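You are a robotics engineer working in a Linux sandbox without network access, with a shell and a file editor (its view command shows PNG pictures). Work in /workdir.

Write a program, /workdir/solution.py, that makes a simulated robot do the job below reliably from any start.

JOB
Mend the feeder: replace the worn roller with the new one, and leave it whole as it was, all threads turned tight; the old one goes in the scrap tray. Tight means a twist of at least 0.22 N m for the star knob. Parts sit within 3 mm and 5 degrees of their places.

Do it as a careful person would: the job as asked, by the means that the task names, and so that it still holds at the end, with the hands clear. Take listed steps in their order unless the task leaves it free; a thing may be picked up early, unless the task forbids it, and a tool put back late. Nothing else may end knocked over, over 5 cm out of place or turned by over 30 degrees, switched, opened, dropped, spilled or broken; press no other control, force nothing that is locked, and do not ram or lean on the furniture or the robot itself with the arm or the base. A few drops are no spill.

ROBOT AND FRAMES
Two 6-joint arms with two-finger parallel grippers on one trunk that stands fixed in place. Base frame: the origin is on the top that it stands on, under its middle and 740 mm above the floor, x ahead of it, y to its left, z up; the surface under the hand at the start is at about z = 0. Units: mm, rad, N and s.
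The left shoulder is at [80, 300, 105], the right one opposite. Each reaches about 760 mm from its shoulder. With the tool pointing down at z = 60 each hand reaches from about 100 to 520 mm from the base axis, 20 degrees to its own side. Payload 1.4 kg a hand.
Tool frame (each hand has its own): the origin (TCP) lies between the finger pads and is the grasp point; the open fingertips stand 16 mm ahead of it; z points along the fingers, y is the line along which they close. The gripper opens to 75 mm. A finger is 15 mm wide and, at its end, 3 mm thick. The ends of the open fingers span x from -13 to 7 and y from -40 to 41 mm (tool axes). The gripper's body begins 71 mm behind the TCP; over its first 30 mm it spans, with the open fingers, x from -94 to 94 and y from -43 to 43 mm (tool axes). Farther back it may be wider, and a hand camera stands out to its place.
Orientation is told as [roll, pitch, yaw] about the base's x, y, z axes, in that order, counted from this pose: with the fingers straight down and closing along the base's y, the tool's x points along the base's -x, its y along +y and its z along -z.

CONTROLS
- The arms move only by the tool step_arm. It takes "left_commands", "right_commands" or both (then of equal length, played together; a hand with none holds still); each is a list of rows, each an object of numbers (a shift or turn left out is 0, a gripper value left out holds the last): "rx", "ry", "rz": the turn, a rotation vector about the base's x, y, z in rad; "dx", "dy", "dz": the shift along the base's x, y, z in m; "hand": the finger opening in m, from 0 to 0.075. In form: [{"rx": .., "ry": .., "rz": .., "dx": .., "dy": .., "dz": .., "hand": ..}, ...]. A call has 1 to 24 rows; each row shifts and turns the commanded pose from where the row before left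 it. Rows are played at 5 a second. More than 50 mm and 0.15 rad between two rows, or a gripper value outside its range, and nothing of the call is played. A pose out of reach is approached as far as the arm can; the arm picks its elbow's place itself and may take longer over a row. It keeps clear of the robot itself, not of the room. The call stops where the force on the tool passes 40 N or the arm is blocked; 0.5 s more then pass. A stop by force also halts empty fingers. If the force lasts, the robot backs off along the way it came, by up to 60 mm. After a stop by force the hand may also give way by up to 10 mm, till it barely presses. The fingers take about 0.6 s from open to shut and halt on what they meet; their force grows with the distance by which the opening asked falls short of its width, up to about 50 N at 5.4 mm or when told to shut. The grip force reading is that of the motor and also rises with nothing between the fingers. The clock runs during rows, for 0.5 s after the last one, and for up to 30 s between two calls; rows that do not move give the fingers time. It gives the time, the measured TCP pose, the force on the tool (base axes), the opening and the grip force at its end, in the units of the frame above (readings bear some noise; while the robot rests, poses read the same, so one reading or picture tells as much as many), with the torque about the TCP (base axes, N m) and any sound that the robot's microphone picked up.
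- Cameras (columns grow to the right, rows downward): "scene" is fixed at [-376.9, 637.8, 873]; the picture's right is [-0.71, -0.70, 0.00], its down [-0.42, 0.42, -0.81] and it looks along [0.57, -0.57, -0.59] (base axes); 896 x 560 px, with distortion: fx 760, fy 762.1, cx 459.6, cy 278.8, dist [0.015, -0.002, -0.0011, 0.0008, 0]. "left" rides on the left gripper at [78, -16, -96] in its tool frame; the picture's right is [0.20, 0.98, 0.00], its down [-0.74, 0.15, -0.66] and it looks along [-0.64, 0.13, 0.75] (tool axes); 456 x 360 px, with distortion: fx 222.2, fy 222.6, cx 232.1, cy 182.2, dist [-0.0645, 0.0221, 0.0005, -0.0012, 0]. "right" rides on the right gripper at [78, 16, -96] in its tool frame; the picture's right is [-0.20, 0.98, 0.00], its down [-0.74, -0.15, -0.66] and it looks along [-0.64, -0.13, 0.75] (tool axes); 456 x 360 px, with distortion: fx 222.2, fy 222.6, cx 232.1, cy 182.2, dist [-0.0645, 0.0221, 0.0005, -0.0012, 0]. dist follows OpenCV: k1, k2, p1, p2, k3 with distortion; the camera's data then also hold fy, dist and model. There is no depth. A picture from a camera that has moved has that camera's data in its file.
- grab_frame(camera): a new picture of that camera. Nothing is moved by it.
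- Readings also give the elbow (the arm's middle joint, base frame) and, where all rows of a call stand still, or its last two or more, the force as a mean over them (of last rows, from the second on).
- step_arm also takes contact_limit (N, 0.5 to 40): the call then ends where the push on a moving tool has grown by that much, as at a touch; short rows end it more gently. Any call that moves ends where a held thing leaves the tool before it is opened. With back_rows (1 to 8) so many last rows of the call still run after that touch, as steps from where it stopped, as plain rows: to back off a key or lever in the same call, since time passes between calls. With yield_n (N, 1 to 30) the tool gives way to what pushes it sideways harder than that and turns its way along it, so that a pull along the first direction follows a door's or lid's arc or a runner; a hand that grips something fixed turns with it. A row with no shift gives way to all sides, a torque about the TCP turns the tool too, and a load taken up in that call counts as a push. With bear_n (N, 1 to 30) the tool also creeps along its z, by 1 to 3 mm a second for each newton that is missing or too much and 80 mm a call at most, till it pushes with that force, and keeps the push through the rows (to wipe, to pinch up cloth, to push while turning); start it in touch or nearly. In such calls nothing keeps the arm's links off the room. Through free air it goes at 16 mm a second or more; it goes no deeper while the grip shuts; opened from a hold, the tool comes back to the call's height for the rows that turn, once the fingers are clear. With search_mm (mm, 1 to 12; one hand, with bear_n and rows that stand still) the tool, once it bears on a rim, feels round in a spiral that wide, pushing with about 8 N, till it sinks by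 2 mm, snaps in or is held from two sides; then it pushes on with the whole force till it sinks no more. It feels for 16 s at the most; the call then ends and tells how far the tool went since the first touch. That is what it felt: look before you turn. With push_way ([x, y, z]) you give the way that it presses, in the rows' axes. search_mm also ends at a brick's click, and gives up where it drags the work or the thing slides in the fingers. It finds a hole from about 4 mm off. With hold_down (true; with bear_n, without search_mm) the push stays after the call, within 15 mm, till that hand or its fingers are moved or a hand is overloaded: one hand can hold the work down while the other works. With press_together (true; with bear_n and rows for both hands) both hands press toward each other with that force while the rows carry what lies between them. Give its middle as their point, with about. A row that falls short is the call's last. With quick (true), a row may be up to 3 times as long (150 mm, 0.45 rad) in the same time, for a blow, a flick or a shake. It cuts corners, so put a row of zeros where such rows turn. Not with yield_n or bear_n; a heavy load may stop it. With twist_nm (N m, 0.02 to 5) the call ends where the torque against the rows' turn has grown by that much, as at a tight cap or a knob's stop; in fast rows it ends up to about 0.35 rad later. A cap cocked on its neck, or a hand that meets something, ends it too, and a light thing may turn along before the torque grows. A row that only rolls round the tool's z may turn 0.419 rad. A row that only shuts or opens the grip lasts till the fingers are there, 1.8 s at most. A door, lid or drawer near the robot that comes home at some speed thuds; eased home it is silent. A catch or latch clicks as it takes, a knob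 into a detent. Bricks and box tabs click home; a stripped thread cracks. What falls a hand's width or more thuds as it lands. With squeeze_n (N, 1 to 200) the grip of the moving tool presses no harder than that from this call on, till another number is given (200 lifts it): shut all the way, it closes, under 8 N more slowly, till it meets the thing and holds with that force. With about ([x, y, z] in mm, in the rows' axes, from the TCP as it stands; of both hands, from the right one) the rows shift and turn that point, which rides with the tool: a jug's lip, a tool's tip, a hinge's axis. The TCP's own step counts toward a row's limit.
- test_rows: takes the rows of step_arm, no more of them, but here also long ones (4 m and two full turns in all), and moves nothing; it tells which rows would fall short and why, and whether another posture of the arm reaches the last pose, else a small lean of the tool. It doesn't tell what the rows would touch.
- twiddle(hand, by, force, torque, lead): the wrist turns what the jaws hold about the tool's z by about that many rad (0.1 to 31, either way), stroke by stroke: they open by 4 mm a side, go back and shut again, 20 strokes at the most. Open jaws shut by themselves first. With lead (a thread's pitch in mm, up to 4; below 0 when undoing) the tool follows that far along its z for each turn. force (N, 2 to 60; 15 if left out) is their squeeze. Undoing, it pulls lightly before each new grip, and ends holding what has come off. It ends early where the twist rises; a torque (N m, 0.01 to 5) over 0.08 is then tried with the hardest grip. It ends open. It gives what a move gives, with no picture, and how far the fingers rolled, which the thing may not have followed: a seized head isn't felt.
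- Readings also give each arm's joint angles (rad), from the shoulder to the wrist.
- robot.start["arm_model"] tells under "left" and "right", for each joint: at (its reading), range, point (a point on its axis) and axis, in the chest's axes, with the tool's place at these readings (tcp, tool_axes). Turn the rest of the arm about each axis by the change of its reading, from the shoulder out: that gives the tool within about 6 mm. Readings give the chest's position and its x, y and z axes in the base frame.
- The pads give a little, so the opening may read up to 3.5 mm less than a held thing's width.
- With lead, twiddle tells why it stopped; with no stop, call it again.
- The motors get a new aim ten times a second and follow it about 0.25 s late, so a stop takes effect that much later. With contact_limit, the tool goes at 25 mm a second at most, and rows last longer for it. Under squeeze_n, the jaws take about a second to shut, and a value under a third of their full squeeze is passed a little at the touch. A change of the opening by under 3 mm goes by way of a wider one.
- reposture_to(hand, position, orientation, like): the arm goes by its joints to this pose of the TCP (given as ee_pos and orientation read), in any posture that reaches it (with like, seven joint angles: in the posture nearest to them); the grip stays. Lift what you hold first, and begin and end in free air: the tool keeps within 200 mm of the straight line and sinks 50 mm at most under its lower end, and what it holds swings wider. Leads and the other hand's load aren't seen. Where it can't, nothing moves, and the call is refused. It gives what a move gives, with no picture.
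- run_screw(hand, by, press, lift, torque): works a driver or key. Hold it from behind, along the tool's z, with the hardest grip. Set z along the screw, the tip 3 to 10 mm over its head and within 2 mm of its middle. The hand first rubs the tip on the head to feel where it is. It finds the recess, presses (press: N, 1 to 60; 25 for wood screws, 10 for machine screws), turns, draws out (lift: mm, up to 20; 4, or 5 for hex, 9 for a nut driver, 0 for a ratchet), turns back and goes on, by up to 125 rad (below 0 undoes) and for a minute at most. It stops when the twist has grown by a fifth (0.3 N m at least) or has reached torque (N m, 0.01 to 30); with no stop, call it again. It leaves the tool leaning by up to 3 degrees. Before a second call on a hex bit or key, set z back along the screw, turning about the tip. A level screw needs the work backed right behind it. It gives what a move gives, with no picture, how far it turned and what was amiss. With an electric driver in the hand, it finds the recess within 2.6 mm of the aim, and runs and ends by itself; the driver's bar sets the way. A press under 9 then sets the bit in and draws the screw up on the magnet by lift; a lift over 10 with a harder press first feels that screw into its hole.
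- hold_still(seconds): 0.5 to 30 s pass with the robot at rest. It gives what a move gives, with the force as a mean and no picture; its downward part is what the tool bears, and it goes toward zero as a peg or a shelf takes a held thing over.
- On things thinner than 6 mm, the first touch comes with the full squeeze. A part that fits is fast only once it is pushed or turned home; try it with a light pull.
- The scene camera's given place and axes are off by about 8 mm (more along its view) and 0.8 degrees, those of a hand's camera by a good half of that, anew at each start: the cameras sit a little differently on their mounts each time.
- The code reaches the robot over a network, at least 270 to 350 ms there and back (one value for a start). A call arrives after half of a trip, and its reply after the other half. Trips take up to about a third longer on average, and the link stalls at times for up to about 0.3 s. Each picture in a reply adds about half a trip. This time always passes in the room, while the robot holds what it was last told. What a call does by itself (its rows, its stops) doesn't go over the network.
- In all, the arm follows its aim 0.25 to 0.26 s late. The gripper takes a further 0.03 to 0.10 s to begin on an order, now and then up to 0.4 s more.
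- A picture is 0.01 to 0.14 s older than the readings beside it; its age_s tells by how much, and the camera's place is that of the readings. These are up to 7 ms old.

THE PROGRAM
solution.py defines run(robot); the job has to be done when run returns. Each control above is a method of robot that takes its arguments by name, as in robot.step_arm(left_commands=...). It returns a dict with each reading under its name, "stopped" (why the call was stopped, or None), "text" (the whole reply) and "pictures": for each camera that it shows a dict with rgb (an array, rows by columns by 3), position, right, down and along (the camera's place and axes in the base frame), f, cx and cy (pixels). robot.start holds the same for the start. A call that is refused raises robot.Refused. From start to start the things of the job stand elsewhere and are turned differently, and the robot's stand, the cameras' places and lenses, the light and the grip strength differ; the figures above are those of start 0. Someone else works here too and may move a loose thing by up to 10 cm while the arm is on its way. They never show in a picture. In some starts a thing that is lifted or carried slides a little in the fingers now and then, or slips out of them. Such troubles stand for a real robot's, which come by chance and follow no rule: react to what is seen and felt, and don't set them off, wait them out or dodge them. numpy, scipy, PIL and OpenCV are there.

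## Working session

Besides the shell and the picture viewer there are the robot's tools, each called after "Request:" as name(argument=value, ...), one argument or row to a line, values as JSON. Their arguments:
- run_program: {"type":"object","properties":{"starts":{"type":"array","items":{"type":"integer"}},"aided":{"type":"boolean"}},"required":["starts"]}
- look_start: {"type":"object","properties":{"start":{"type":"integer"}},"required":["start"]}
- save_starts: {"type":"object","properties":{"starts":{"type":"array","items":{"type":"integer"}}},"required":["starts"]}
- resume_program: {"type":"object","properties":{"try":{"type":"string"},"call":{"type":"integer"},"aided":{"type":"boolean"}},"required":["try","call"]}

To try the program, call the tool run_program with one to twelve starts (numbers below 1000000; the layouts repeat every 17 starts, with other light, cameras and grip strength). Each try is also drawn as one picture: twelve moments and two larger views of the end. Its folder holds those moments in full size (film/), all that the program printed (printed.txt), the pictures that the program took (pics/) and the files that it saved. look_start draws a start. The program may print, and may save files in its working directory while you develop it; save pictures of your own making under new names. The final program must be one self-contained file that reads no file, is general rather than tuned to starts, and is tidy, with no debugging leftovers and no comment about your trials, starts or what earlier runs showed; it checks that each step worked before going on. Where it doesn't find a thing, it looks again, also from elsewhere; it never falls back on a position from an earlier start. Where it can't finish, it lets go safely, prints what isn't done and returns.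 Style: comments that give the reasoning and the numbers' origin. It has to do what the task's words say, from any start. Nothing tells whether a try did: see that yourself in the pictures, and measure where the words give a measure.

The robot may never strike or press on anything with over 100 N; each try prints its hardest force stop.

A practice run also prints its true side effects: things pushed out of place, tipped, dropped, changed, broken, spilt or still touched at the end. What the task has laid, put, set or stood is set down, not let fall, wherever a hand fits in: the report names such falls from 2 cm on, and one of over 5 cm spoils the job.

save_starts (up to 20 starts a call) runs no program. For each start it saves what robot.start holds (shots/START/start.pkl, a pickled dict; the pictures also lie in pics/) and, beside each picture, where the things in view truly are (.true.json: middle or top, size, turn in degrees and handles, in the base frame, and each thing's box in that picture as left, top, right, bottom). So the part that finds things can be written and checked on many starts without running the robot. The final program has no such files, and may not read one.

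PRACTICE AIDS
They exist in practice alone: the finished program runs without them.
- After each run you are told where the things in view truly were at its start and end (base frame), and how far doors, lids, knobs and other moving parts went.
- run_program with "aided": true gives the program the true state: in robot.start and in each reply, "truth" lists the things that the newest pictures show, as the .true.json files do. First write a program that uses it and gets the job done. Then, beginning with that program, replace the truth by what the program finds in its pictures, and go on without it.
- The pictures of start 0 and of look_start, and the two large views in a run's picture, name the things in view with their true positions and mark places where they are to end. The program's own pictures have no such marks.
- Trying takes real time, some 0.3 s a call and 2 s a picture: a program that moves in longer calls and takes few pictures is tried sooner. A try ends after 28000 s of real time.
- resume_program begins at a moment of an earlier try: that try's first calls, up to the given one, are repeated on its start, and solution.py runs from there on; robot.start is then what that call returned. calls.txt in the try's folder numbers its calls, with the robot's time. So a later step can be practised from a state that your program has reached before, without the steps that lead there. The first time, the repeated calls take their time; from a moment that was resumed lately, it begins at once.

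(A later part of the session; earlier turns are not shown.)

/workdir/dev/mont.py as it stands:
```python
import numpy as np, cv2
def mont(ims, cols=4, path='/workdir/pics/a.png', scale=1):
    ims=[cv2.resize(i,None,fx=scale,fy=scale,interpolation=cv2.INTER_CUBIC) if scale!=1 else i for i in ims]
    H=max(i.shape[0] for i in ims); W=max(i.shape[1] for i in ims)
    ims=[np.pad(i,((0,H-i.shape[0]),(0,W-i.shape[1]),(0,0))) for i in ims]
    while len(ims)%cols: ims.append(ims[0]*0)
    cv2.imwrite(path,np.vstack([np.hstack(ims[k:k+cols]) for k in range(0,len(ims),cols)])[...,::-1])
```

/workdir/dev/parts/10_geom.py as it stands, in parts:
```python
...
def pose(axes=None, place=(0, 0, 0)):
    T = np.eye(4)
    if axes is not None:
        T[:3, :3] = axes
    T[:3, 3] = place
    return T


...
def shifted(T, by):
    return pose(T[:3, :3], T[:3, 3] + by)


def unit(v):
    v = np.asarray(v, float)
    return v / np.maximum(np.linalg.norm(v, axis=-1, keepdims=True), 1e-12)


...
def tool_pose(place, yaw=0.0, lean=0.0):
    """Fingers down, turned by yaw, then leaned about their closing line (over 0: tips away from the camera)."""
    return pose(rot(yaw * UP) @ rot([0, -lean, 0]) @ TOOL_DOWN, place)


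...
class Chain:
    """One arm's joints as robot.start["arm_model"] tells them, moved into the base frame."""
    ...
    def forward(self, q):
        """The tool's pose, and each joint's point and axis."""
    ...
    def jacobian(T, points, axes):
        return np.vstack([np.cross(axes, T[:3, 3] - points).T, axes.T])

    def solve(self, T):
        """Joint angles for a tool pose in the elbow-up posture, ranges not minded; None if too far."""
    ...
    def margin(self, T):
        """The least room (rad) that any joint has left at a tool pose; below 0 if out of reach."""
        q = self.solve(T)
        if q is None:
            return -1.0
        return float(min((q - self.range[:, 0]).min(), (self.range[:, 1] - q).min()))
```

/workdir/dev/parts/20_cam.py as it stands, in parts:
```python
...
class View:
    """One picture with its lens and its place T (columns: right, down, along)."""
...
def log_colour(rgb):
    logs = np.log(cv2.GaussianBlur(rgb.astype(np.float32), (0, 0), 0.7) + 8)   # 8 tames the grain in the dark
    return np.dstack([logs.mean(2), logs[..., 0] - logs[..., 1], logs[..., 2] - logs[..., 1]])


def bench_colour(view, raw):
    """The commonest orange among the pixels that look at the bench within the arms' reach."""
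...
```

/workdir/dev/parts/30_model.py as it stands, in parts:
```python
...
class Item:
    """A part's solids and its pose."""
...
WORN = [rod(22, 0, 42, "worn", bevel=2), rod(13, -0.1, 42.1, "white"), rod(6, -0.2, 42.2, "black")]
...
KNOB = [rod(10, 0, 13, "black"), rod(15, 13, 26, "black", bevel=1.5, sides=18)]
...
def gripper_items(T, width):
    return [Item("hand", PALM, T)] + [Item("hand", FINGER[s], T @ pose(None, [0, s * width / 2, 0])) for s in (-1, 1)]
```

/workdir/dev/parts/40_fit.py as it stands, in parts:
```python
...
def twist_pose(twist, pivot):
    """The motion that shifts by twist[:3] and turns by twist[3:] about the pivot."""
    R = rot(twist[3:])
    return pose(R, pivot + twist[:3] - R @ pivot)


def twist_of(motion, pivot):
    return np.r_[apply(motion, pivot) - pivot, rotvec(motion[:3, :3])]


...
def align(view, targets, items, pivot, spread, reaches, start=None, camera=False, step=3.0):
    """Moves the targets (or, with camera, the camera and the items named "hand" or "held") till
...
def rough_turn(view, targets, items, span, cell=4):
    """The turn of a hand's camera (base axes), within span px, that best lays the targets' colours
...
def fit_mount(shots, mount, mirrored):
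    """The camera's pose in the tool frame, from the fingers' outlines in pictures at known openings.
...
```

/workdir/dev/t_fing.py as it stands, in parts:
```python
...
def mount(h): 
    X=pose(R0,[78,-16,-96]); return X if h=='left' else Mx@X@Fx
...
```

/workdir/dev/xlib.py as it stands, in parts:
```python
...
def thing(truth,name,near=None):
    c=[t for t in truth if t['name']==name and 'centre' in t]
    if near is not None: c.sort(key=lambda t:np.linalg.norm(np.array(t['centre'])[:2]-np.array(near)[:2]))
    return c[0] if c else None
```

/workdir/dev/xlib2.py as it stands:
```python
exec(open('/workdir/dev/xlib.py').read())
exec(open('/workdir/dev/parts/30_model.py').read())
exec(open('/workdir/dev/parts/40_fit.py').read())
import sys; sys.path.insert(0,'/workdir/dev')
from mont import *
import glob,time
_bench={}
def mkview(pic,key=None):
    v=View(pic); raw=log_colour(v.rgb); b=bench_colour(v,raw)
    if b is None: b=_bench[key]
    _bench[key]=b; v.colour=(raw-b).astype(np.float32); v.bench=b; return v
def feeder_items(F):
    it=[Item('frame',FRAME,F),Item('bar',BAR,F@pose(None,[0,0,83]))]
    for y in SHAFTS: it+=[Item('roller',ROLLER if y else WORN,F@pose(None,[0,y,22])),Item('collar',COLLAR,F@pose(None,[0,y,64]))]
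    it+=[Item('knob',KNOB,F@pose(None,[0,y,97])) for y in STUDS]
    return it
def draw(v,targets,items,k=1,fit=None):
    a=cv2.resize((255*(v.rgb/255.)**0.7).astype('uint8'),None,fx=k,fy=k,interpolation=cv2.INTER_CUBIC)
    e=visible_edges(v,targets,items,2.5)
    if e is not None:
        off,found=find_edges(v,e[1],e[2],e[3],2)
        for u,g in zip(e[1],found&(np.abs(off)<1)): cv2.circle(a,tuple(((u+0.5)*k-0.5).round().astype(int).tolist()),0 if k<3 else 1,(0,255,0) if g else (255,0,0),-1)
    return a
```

```bash
cd /workdir/dev
cat > parts/50_arm.py <<'EOF'

# ---------------------------------------------------------------- one arm

class Trouble(Exception):
    """A step that did not work."""


class Arm:
    """Moves one arm in true coordinates. Its readings are off by degrees, mostly through offsets in
    the wrist's joints; a Kalman filter learns these from pictures of the feeder."""

    # Spread of the filter's unknowns: joints 1 and 4 to 6 (rad), shift (mm) and tilt (rad) of the
    # arm's foot, shift and turn of the tool, sag of joints 2 to 4, and a rest that holds only nearby.
    SPREAD = np.array([0.005, 0.035, 0.03, 0.055] + [8, 8, 1.5] + [0.012] * 2 + [0.8] * 3 + [0.004] * 3
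                      + [0.005] * 3 + [0.8] * 3 + [0.004] * 3)

    def __init__(self, link, side):
        self.link, self.side = link, side
        start = link.reading
        self.chain = Chain(start["arm_model"][side], np.array(start["chest position"]))
        self.foot = self.chain.points[0] * [1, 1, 0]
        self.mount = inv(self.read()) @ View(start["pictures"][side]).given
        self.start_rates = self.chain.jacobian(*self.chain.forward(self.chain.rest))[:3, 3:]
        self.errors, self.doubt = np.zeros(len(self.SPREAD)), np.diag(self.SPREAD ** 2)
        self.last_fix = self.read()
        self.held, self.in_hand = None, None

    def get(self, name):
        return self.link.reading[f"{self.side}_{name}"]

    def read(self):
        return pose(Rotation.from_euler("xyz", self.get("orientation")).as_matrix() @ TOOL_DOWN, self.get("ee_pos"))

    def joints(self):
        return np.array(self.get("joint angles"))[self.chain.used]

    def width(self):
        return self.get("width")

    # -- from readings to the truth and back

    def nearness(self, T):
        shift, turn = gap(self.last_fix, T)
        return np.exp(-(np.linalg.norm(shift) + 100 * np.linalg.norm(turn)) / 80)

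    def error_rates(self, q, nearness):
        """How each unknown shifts and turns the tool (a twist about the TCP) at joint angles q."""
        T, points, axes = self.chain.forward(q)
        J, tcp, none = self.chain.jacobian(T, points, axes), T[:3, 3], np.zeros((3, 3))
        wrist = J[:, 3:] - np.vstack([self.start_rates, none])     # the TCP reads right in the start pose
        tilt = np.vstack([np.cross(np.eye(3)[:2], tcp - points[0]).T, np.eye(3)[:, :2]])
        masses = [(points[1] + points[2]) / 2, (points[2] + points[3]) / 2, (points[5] + tcp) / 2]
        sag = [J[:, k] * sum(np.cross(m - points[k], -UP) @ axes[k] for m in masses[k - 1:]) / 400 for k in (1, 2, 3)]
        return np.column_stack([J[:, 0], wrist, np.eye(6)[:, :3], tilt, np.vstack([T[:3, :3], none]),
                                np.vstack([none, T[:3, :3]]), *sag, np.eye(6) * nearness])

    def true(self):
        T = self.read()
        return twist_pose(self.error_rates(self.joints(), self.nearness(T)) @ self.errors, T[:3, 3]) @ T

    def as_read(self, T):
        """What the arm will read when the tool is truly at T."""
        guess = T
        for _ in range(2):
            q = self.chain.solve(guess)
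            twist = self.error_rates(self.joints() if q is None else q, self.nearness(guess)) @ self.errors
            guess = pose(rot(-twist[3:]) @ T[:3, :3], T[:3, 3] - twist[:3])
        return guess

    def settle_doubt(self):
        """Lets the nearby rest fade by the way gone since the last fix; returns the rates here."""
        keep = np.r_[np.ones(len(self.errors) - 6), np.full(6, self.nearness(self.read()))]
        self.errors = self.errors * keep
        self.doubt = self.doubt * np.outer(keep, keep) + np.diag((1 - keep ** 2) * self.SPREAD ** 2)
        self.doubt[-6:, -6:] += np.diag([0.3] * 3 + [0.001] * 3) ** 2
        self.last_fix = self.read()
        return self.error_rates(self.joints(), 1.0)

    def learn(self, rates, twist, info):
        """Takes in that a picture, with this information, moved the tool by this twist from true()."""
        before = rates @ self.doubt @ rates.T
        self.errors = self.errors + self.doubt @ rates.T @ np.linalg.solve(before, twist)
        gain = self.doubt @ rates.T @ np.linalg.solve(np.eye(6) + info @ before, info)
        self.doubt = self.doubt - gain @ rates @ self.doubt
        self.doubt = (self.doubt + self.doubt.T) / 2

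    # -- reach

    def heading(self, place):
        return np.arctan2(place[1] - self.foot[1], place[0] - self.foot[0])

    def leaned(self, T, angle):
        """The pose with the fingers leaned away from the arm's foot, which gains reach and height."""
        axis = np.cross(unit((T[:3, 3] - self.foot) * [1, 1, 0]), UP)
        return pose(rot(axis * angle) @ T[:3, :3], T[:3, 3])

    def least_lean(self, T, room=0.03):
        """The least outward lean at which a pose (as read) leaves each joint this much room."""
        low, high = 0.0, None
        for angle in (0.0, 0.04, 0.1, 0.2, 0.35, 0.5, 0.7):
            if self.chain.margin(self.leaned(T, angle)) >= room:
                high = angle
                break
            low = angle
        if high is None:
            return None
        while high - low > 0.008:
            middle = (low + high) / 2
            low, high = (low, middle) if self.chain.margin(self.leaned(T, middle)) >= room else (middle, high)
        return high

    def lean_needed(self, T, room=0.03):
        """The same for a true pose; 9 where no lean helps."""
        angle = self.least_lean(self.as_read(T), room)
        return 9.0 if angle is None else angle

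    # -- moving

    def play(self, rows, **options):
        """Plays rows of (shift in mm, turn), each with or without an opening in mm as its third."""
        commands = []
        for row in rows:
            command = dict(zip(("dx", "dy", "dz", "rx", "ry", "rz"), map(float, np.r_[np.divide(row[0], 1000), row[1]])))
            if len(row) > 2:
                command["hand"] = float(np.clip(row[2], 0, 75)) / 1000
            commands.append(command)
        for first in range(0, len(commands), 24):
            reply = self.link.call("step_arm", **{f"{self.side}_commands": commands[first:first + 24]}, **options)
            if reply["stopped"] or "out of reach" in reply["text"]:
                break
        return reply

    def follow(self, poses, pace=30.0, **options):
        """Goes through poses (as read) in rows of at most pace mm, leaning where the reach asks for it."""
        here, fine = self.read(), []
        for goal in poses:
            shift, turn = gap(here, goal)
            count = int(np.ceil(max(np.linalg.norm(shift) / pace, np.linalg.norm(turn) / 0.12, 1e-6)))
            fine += [pose(rot(turn * k / count) @ here[:3, :3], here[:3, 3] + shift * k / count)
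                     for k in range(1, count + 1)]
            here = goal
        here, rows = self.read(), []
        for goal in fine:
            lean = self.least_lean(goal, 0.02)
            if lean is None:
                raise Trouble(f"the {self.side} arm cannot reach {np.round(goal[:3, 3])}")
            goal = self.leaned(goal, lean)
            shift, turn = gap(here, goal)
            count = int(np.ceil(max(np.linalg.norm(shift) / 45, np.linalg.norm(turn) / 0.14, 1e-6)))
            rows += [(shift / count, turn / count)] * count
            here = goal
        return self.play(rows, **options)

    def move(self, T, pace=30.0, **options):
        return self.follow([self.as_read(T)], pace, **options)

    def grip(self, width, **options):
        return self.play([(np.zeros(3), np.zeros(3), width)], **options)

    def items(self):
        """The gripper and what it holds, as they stand now."""
        T = self.true()
        held = [Item("held", self.held.solids, T @ self.in_hand)] if self.held else []
        return gripper_items(T, self.width()) + held


class Link:
    """The robot, with its newest reading and the bench's colour in each camera."""

    def __init__(self, robot):
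        self.robot, self.reading, self.bench = robot, robot.start, {}

    def call(self, control, **arguments):
        reply = getattr(self.robot, control)(**arguments)
        if "left_ee_pos" in reply:
            self.reading = reply
        return reply

    def view(self, camera, picture=None):
        view = View(picture or self.call("grab_frame", camera=camera)["pictures"][camera])
        raw = log_colour(view.rgb)
        bench = bench_colour(view, raw)
        if bench is not None:
            self.bench[camera] = bench
        view.colour = (raw - self.bench.get(camera, np.array([4.8, 0.18, -0.23]))).astype(np.float32)
        return view
EOF
cat > xlib3.py <<'EOF'
exec(open('/workdir/dev/xlib2.py').read())
exec(open('/workdir/dev/parts/50_arm.py').read())
LOG=[]
def brief(r,h,tag=''):
    print(tag,r['t'],r[h+'_ee_pos'],r[h+'_orientation'],'F',r[h+'_contact_force'],'M',r[h+'_ft_torque'],'w',r[h+'_width'],r[h+'_finger_force'],'stop',r['stopped'])
    std=('ee_pos','orientation','contact_force','ft_torque','width','finger_force','joint angles','elbow')
    for l in r['text'].split('\n'):
        k=l.split(':')[0]
        if k in('t','chest position','chest axes') or any(k==hh+'_'+x for hh in('left','right') for x in std) or 'joints allow' in k or ('mean force' in k and h not in k): continue
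        print('     >',l)
def tr(truth,names=('star knob','bridge bar','worn roller','new roller','brass collar')):
    print('   truth:',[(t['name'],t['centre'],t['yaw'],t['tilt']) for t in truth if t['name'] in names and 'centre' in t])
def look(arm,items,tg,tag='',rough=False):
    r=arm.link.call('grab_frame',camera=arm.side); v=arm.link.view(arm.side,r['pictures'][arm.side]); rates=arm.settle_doubt(); T=arm.true(); v.T=T@arm.mount; piv=T[:3,3]
    spread=rates@arm.doubt@rates.T; start=None
    if rough:
        w=rough_turn(v,tg,items+arm.items(),60); m=twist_pose(np.r_[0,0,0,w],v.T[:3,3]); v.T=m@v.T; start=twist_of(m,piv)
    al=items+gripper_items(v.T@inv(arm.mount),arm.width())
    if arm.held: al.append(Item('held',arm.held.solids,v.T@inv(arm.mount)@arm.in_hand))
    fit=align(v,tg,al,piv,spread,[8,6,4,3,2,2] if rough else [5,3,2,2],start,camera=True)
    tw=twist_of(v.T@inv(arm.mount)@inv(T),piv)
    if fit.share>0.4: arm.learn(rates,tw,fit.info)
    T=arm.true(); print('  look',tag,round(fit.share,2),fit.count,'corr',tw[:3],np.degrees(tw[3:]),'true',T[:3,3],np.degrees(Rotation.from_matrix(T[:3,:3]@TOOL_DOWN).as_euler('xyz')))
    LOG.append(dict(tag=tag,pic=r['pictures'][arm.side],T=v.T,mount=arm.mount,w=arm.width(),truth=r.get('truth'),h=arm.side,read=arm.read())); pickle.dump(LOG,open('log.pkl','wb'))
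    return v,r.get('truth')
def calib(arm):
    sh=[]
    for w in (30,75):
        arm.grip(w); sh.append((arm.link.view(arm.side),arm.width()))
    arm.mount,s=fit_mount(sh,arm.mount,arm.side=='right'); print('mount',arm.mount[:3,3],s)
EOF
cd ..; cat > solution.py <<'EOF'
exec(open('/workdir/dev/xlib3.py').read())
def run(robot):
    link=Link(robot); a=Arm(link,'left'); h='left'
    c=np.array(thing(robot.start['truth'],'bridge bar')['centre']); c[2]=0; F=pose(None,c)
    items=feeder_items(F); tg=[i for i in items if i.solids is not WORN and i.solids is not KNOB]
    a.follow([shifted(a.read(),[0,0,50])]); a.move(tool_pose([220,300,170])); calib(a)
    a.move(tool_pose(c+[-20,0,170])); look(a,items,tg,'first',True)
    k=c+[0,-115,0]; yaw=np.radians(-30)
    for z in (160,145,132,125,119):
        a.move(tool_pose(k+[0,0,z],yaw)); look(a,items,tg,z)
    brief(a.grip(0,squeeze_n=20),h,'grip'); tr(look(a,items,tg,'gripped')[1],['star knob'])
    for by in (-2,-6,-6,-6,-6,-6,-6,-6):
        r=link.call('twiddle',hand=h,by=by,force=20,lead=-1.25); brief(r,h,'tw'); tr(look(a,items,tg,'tw')[1],['star knob'])
        if 'off' in r['text'] and a.width()<36: break
EOF
```

```text
(no output)
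```

Request:
run_program(
  starts=[9],
  aided=true,
)

```text
start 9: the program ran to its end; ended at 597 s after 36 calls; force stops 0; side effects: none; picture: runs/005_start9/film.png
truly, at the start (base frame, mm): rubber roller middle [320.0, 360.0, 43.0], turned -90.0 degrees; brass collar middle [320.0, 360.0, 73.0], turned -90.0 degrees; new roller middle [134.0, 441.0, 21.0], turned 156.0 degrees; brass collar middle [320.0, 300.0, 73.0], turned -90.0 degrees; rubber roller middle [320.0, 240.0, 43.0], turned -90.0 degrees; brass collar middle [320.0, 240.0, 73.0], turned -90.0 degrees; bridge bar middle [320.0, 300.0, 90.0], turned -90.0 degrees; star knob middle [320.0, 415.0, 110.0], turned -90.0 degrees; star knob middle [320.0, 185.0, 110.0], turned -90.0 degrees; worn roller middle [320.0, 300.0, 43.0], turned -90.0 degrees; leaflet middle [620.0, 294.0, 133.0], turned -93.0 degrees; edge band roll middle [650.0, -200.0, 11.0], turned -65.0 degrees; scrap tray middle [155.0, 48.0, 18.0], turned -67.0 degrees
truly, at the end (base frame, mm): rubber roller middle [320.0, 360.0, 43.0], turned -90.0 degrees; brass collar middle [320.0, 360.0, 73.0], turned -90.0 degrees; new roller middle [134.0, 441.0, 21.0], turned 156.0 degrees; brass collar middle [320.0, 300.0, 73.0], turned -90.0 degrees; rubber roller middle [320.0, 240.0, 43.0], turned -101.0 degrees; brass collar middle [320.0, 240.0, 73.0], turned -100.0 degrees; bridge bar middle [320.0, 300.0, 90.0], turned -90.0 degrees; star knob middle [320.0, 415.0, 110.0], turned -90.0 degrees; star knob middle [320.0, 185.0, 110.0], turned -37.0 degrees; worn roller middle [320.0, 300.0, 43.0], turned -90.0 degrees; scrap tray middle [155.0, 48.0, 18.0], turned -67.0 degrees; edge band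 roll middle [650.0, -200.0, 11.0], turned -65.0 degrees; leaflet middle [620.0, 294.0, 133.0], turned -93.0 degrees
[-1.0, 1.2, -0.9] M [0.05, -0.05, -0.06] w 74.5 0.0 stop None
     > left_mean force: [-1.4, 0.5, -0.01]
     > fingers rolled: -0.017
     > strokes: 2
  look tw 0.78 224 corr [-0.25 -0.11  0.51] [-0.05 -0.33 -0.06] true [318.23 191.59  81.88] [ 3.14 -1.22 95.91]
   truth: [('star knob', [320.0, 415.0, 110.0], -90.0, 0), ('star knob', [320.0, 185.0, 111.0], 18.0, 0)]
tw 292.9 [317.1, 194.6, 73.1] [0.086, -0.021, 1.522] F [1.6, -0.2, 0.5] M [-0.04, 0.05, 0.02] w 74.5 0.0 stop None
     > left_mean force: [1.96, 0.28, 0.69]
     > fingers rolled: -0.017
     > strokes: 2
  look tw 0.8 222 corr [ 0.53  0.45 -0.13] [-0.1   0.39  0.27] true [319.2  193.33  74.85] [ 3.91 -0.54 89.29]
   truth: [('star knob', [320.0, 415.0, 110.0], -90.0, 0), ('star knob', [320.0, 185.0, 111.0], 18.0, 0)]
tw 370.7 [315.8, 196.4, 59.5] [0.086, -0.03, 1.529] F [2.0, -0.9, 0.8] M [-0.02, -0.04, 0.05] w 75.1 0.2 stop None
     > left_mean force: [2.59, -0.38, 0.46]
     > fingers rolled: -0.052
     > strokes: 3
  look tw 0.76 198 corr [ 0.25 -0.31  0.12] [-0.01  0.18  0.04] true [318.16 194.86  61.3 ] [ 4.04 -1.05 89.7 ]
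   truth: [('star knob', [320.0, 415.0, 110.0], -90.0, 0), ('star knob', [320.0, 185.0, 111.0], 18.0, 0)]
tw 446.1 [316.1, 196.8, 58.5] [0.066, -0.046, 1.576] F [3.0, -0.5, 1.1] M [0.03, 0.04, -0.02] w 75.1 0.0 stop None
     > left_mean force: [2.51, -0.85, 0.96]
     > fingers rolled: -0.017
     > strokes: 2
  look tw 0.7 184 corr [-0.8  -0.43  0.33] [ 0.02 -0.32 -0.16] true [317.64 194.86  60.71] [ 2.57 -1.9  92.24]
   truth: [('star knob', [320.0, 415.0, 110.0], -90.0, 0), ('star knob', [320.0, 185.0, 111.0], 6.0, 0)]
tw 519.8 [317.4, 197.0, 58.7] [0.052, -0.056, 1.595] F [-0.8, -0.9, -0.4] M [0.01, -0.06, -0.07] w 75.1 0.1 stop None
     > left_mean force: [-0.08, -0.3, 0.15]
     > fingers rolled: -0.017
     > strokes: 2
  look tw 0.69 182 corr [-0.27 -0.59  0.06] [-0.   -0.19 -0.14] true [318.67 194.49  61.04] [ 1.58 -2.4  93.2 ]
   truth: [('star knob', [320.0, 415.0, 110.0], -90.0, 0), ('star knob', [320.0, 185.0, 110.0], -24.0, 0)]
tw 596.2 [316.7, 196.1, 58.6] [0.058, -0.067, 1.585] F [-1.8, -0.2, 0.1] M [0.05, -0.02, -0.04] w 74.7 0.0 stop None
     > left_mean force: [-0.59, -0.11, 0.16]
     > fingers rolled: -0.017
     > strokes: 2
  look tw 0.62 162 corr [ 0.14 -0.13  0.1 ] [-0.01 -0.05 -0.02] true [318.09 193.42  60.92] [ 1.86 -3.04 92.63]
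   truth: [('star knob', [320.0, 415.0, 110.0], -90.0, 0), ('star knob', [320.0, 185.0, 110.0], -37.0, 0)]
```

```bash
cd /workdir; cut -c1-220 runs/005_start9/printed.txt | head -32; cat runs/005_start9/calls.txt | sed -n 18,30p
```

```text
mount [ 78.93 -12.79 -92.03] 0.8166666666666667
  look first 0.93 451 corr [-1.51 -1.28  0.7 ] [-0.43 -1.91  1.53] true [293.59 299.32 170.4 ] [-0.45 -1.74  1.6 ]
  look 160 0.97 336 corr [ 1.01  1.59 -0.81] [ 0.41 -0.06  0.36] true [322.36 186.83 159.23] [ -0.02  -0.16 -29.27]
  look 145 0.97 355 corr [-0.37  0.35 -0.16] [0.14 0.12 0.04] true [321.78 184.79 145.6 ] [  0.31   0.19 -29.89]
  look 132 0.98 395 corr [ 0.11  0.46 -0.32] [0.1  0.02 0.06] true [320.16 185.43 130.06] [  0.27   0.77 -30.13]
  look 125 0.98 399 corr [-0.03 -0.52  0.1 ] [ 0.06 -0.07 -0.1 ] true [320.09 184.99 125.28] [  0.14   0.05 -30.09]
  look 119 0.98 401 corr [-0.02  0.04  0.07] [-0.02 -0.05  0.04] true [319.9  184.94 118.65] [  0.2   -0.01 -30.11]
grip 22.1 [321.9, 187.1, 118.5] [-0.005, 0.028, -0.557] F [1.9, -0.2, 0.1] M [0.08, -0.02, 0.0] w 32.6 15.8 stop None
     > left_mean force: [1.97, -0.85, 0.41]
  look gripped 0.97 394 corr [-0.05 -0.23 -0.06] [-0.02 -0.02 -0.03] true [319.56 184.82 118.2 ] [  0.13  -0.03 -30.08]
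   truth: [('star knob', [320.0, 415.0, 110.0], -90.0, 0), ('star knob', [320.0, 185.0, 110.0], -90.0, 0)]
tw 88.2 [319.3, 187.2, 106.2] [0.017, -0.011, 1.773] F [0.1, -0.5, 0.5] M [-0.01, -0.01, 0.01] w 75.1 0.0 stop None
     > left_mean force: [-0.29, -0.11, 0.13]
     > fingers rolled: -1.955
     > strokes: 4
  look tw 0.85 230 corr [ 1.16 -0.79  0.35] [-0.38  0.46  0.12] true [320.78 185.64 108.44] [  0.02   0.38 103.45]
   truth: [('star knob', [320.0, 415.0, 110.0], -90.0, 0), ('star knob', [320.0, 185.0, 111.0], 19.0, 0)]
tw 155.1 [319.8, 189.6, 92.7] [0.03, -0.014, 1.768] F [2.0, -0.2, 0.9] M [0.08, -0.07, -0.08] w 74.5 0.1 stop None
     > left_mean force: [1.87, -0.46, 0.86]
     > fingers rolled: -0.052
     > strokes: 3
  look tw 0.82 226 corr [ 0.41 -0.16 -0.05] [-0.03  0.24 -0.02] true [321.76 188.02  94.79] [  0.96   0.15 103.14]
   truth: [('star knob', [320.0, 415.0, 110.0], -90.0, 0), ('star knob', [320.0, 185.0, 111.0], 18.0, 0)]
tw 221.7 [316.6, 193.3, 79.8] [0.078, -0.035, 1.642] F [-1.0, 1.2, -0.9] M [0.05, -0.05, -0.06] w 74.5 0.0 stop None
     > left_mean force: [-1.4, 0.5, -0.01]
     > fingers rolled: -0.017
     > strokes: 2
  look tw 0.78 224 corr [-0.25 -0.11  0.51] [-0.05 -0.33 -0.06] true [318.23 191.59  81.88] [ 3.14 -1.22 95.91]
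   truth: [('star knob', [320.0, 415.0, 110.0], -90.0, 0), ('star knob', [320.0, 185.0, 111.0], 18.0, 0)]
tw 292.9 [317.1, 194.6, 73.1] [0.086, -0.021, 1.522] F [1.6, -0.2, 0.5] M [-0.04, 0.05, 0.02] w 74.5 0.0 stop None
     > left_mean force: [1.96, 0.28, 0.69]
     > fingers rolled: -0.017
18 18.0 s grab_frame
19 22.1 s step_arm
20 22.4 s grab_frame
21 88.2 s twiddle
22 88.5 s grab_frame
23 155.1 s twiddle
24 155.4 s grab_frame
25 221.7 s twiddle
26 222.0 s grab_frame
27 292.9 s twiddle
28 293.2 s grab_frame
29 370.7 s twiddle
30 371.0 s grab_frame
```

View /workdir/runs/005_start9/film.png

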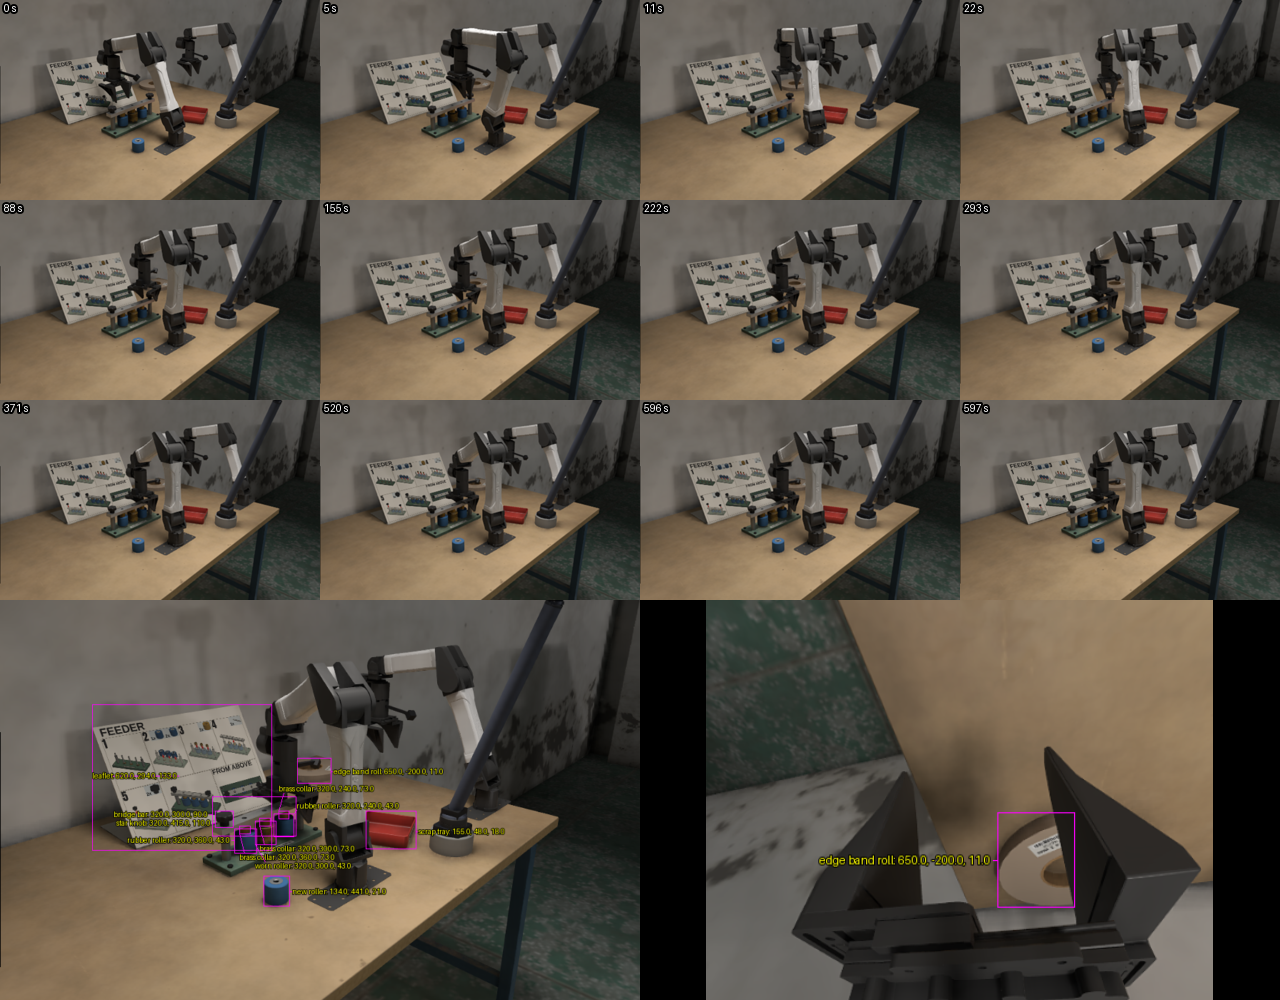

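```bash
cd /workdir; ls; ls dev dev/parts runs; wc -l dev/parts/*.py dev/*.py
```

```text
dev
pics
runs
shots
solution.py
start0
dev:
Ts.pkl
Ts2.pkl
__pycache__
fits.pkl
mont.py
parts
t_b.py
t_ba.py
t_ba2.py
t_col.py
t_err.py
t_err2.py
t_fing.py
t_fit.py
t_m2.py
t_model.py
t_mount.py
t_reach.py
t_tri.py
xlib.py
xlib2.py
xlib3.py

dev/parts:
10_geom.py
20_cam.py
30_model.py
40_fit.py
50_arm.py

runs:
002_start1
003_start9
004_start0
004_start13
004_start16
004_start5
004_start7
004_start8
005_start9
  115 dev/parts/10_geom.py
  100 dev/parts/20_cam.py
  100 dev/parts/30_model.py
  230 dev/parts/40_fit.py
  186 dev/parts/50_arm.py
    7 dev/mont.py
   14 dev/t_b.py
   41 dev/t_ba.py
   42 dev/t_ba2.py
   20 dev/t_col.py
   15 dev/t_err.py
   47 dev/t_err2.py
   77 dev/t_fing.py
   23 dev/t_fit.py
    7 dev/t_m2.py
  105 dev/t_model.py
    9 dev/t_mount.py
   16 dev/t_reach.py
   23 dev/t_tri.py
   67 dev/xlib.py
   23 dev/xlib2.py
   30 dev/xlib3.py
 1297 total
```

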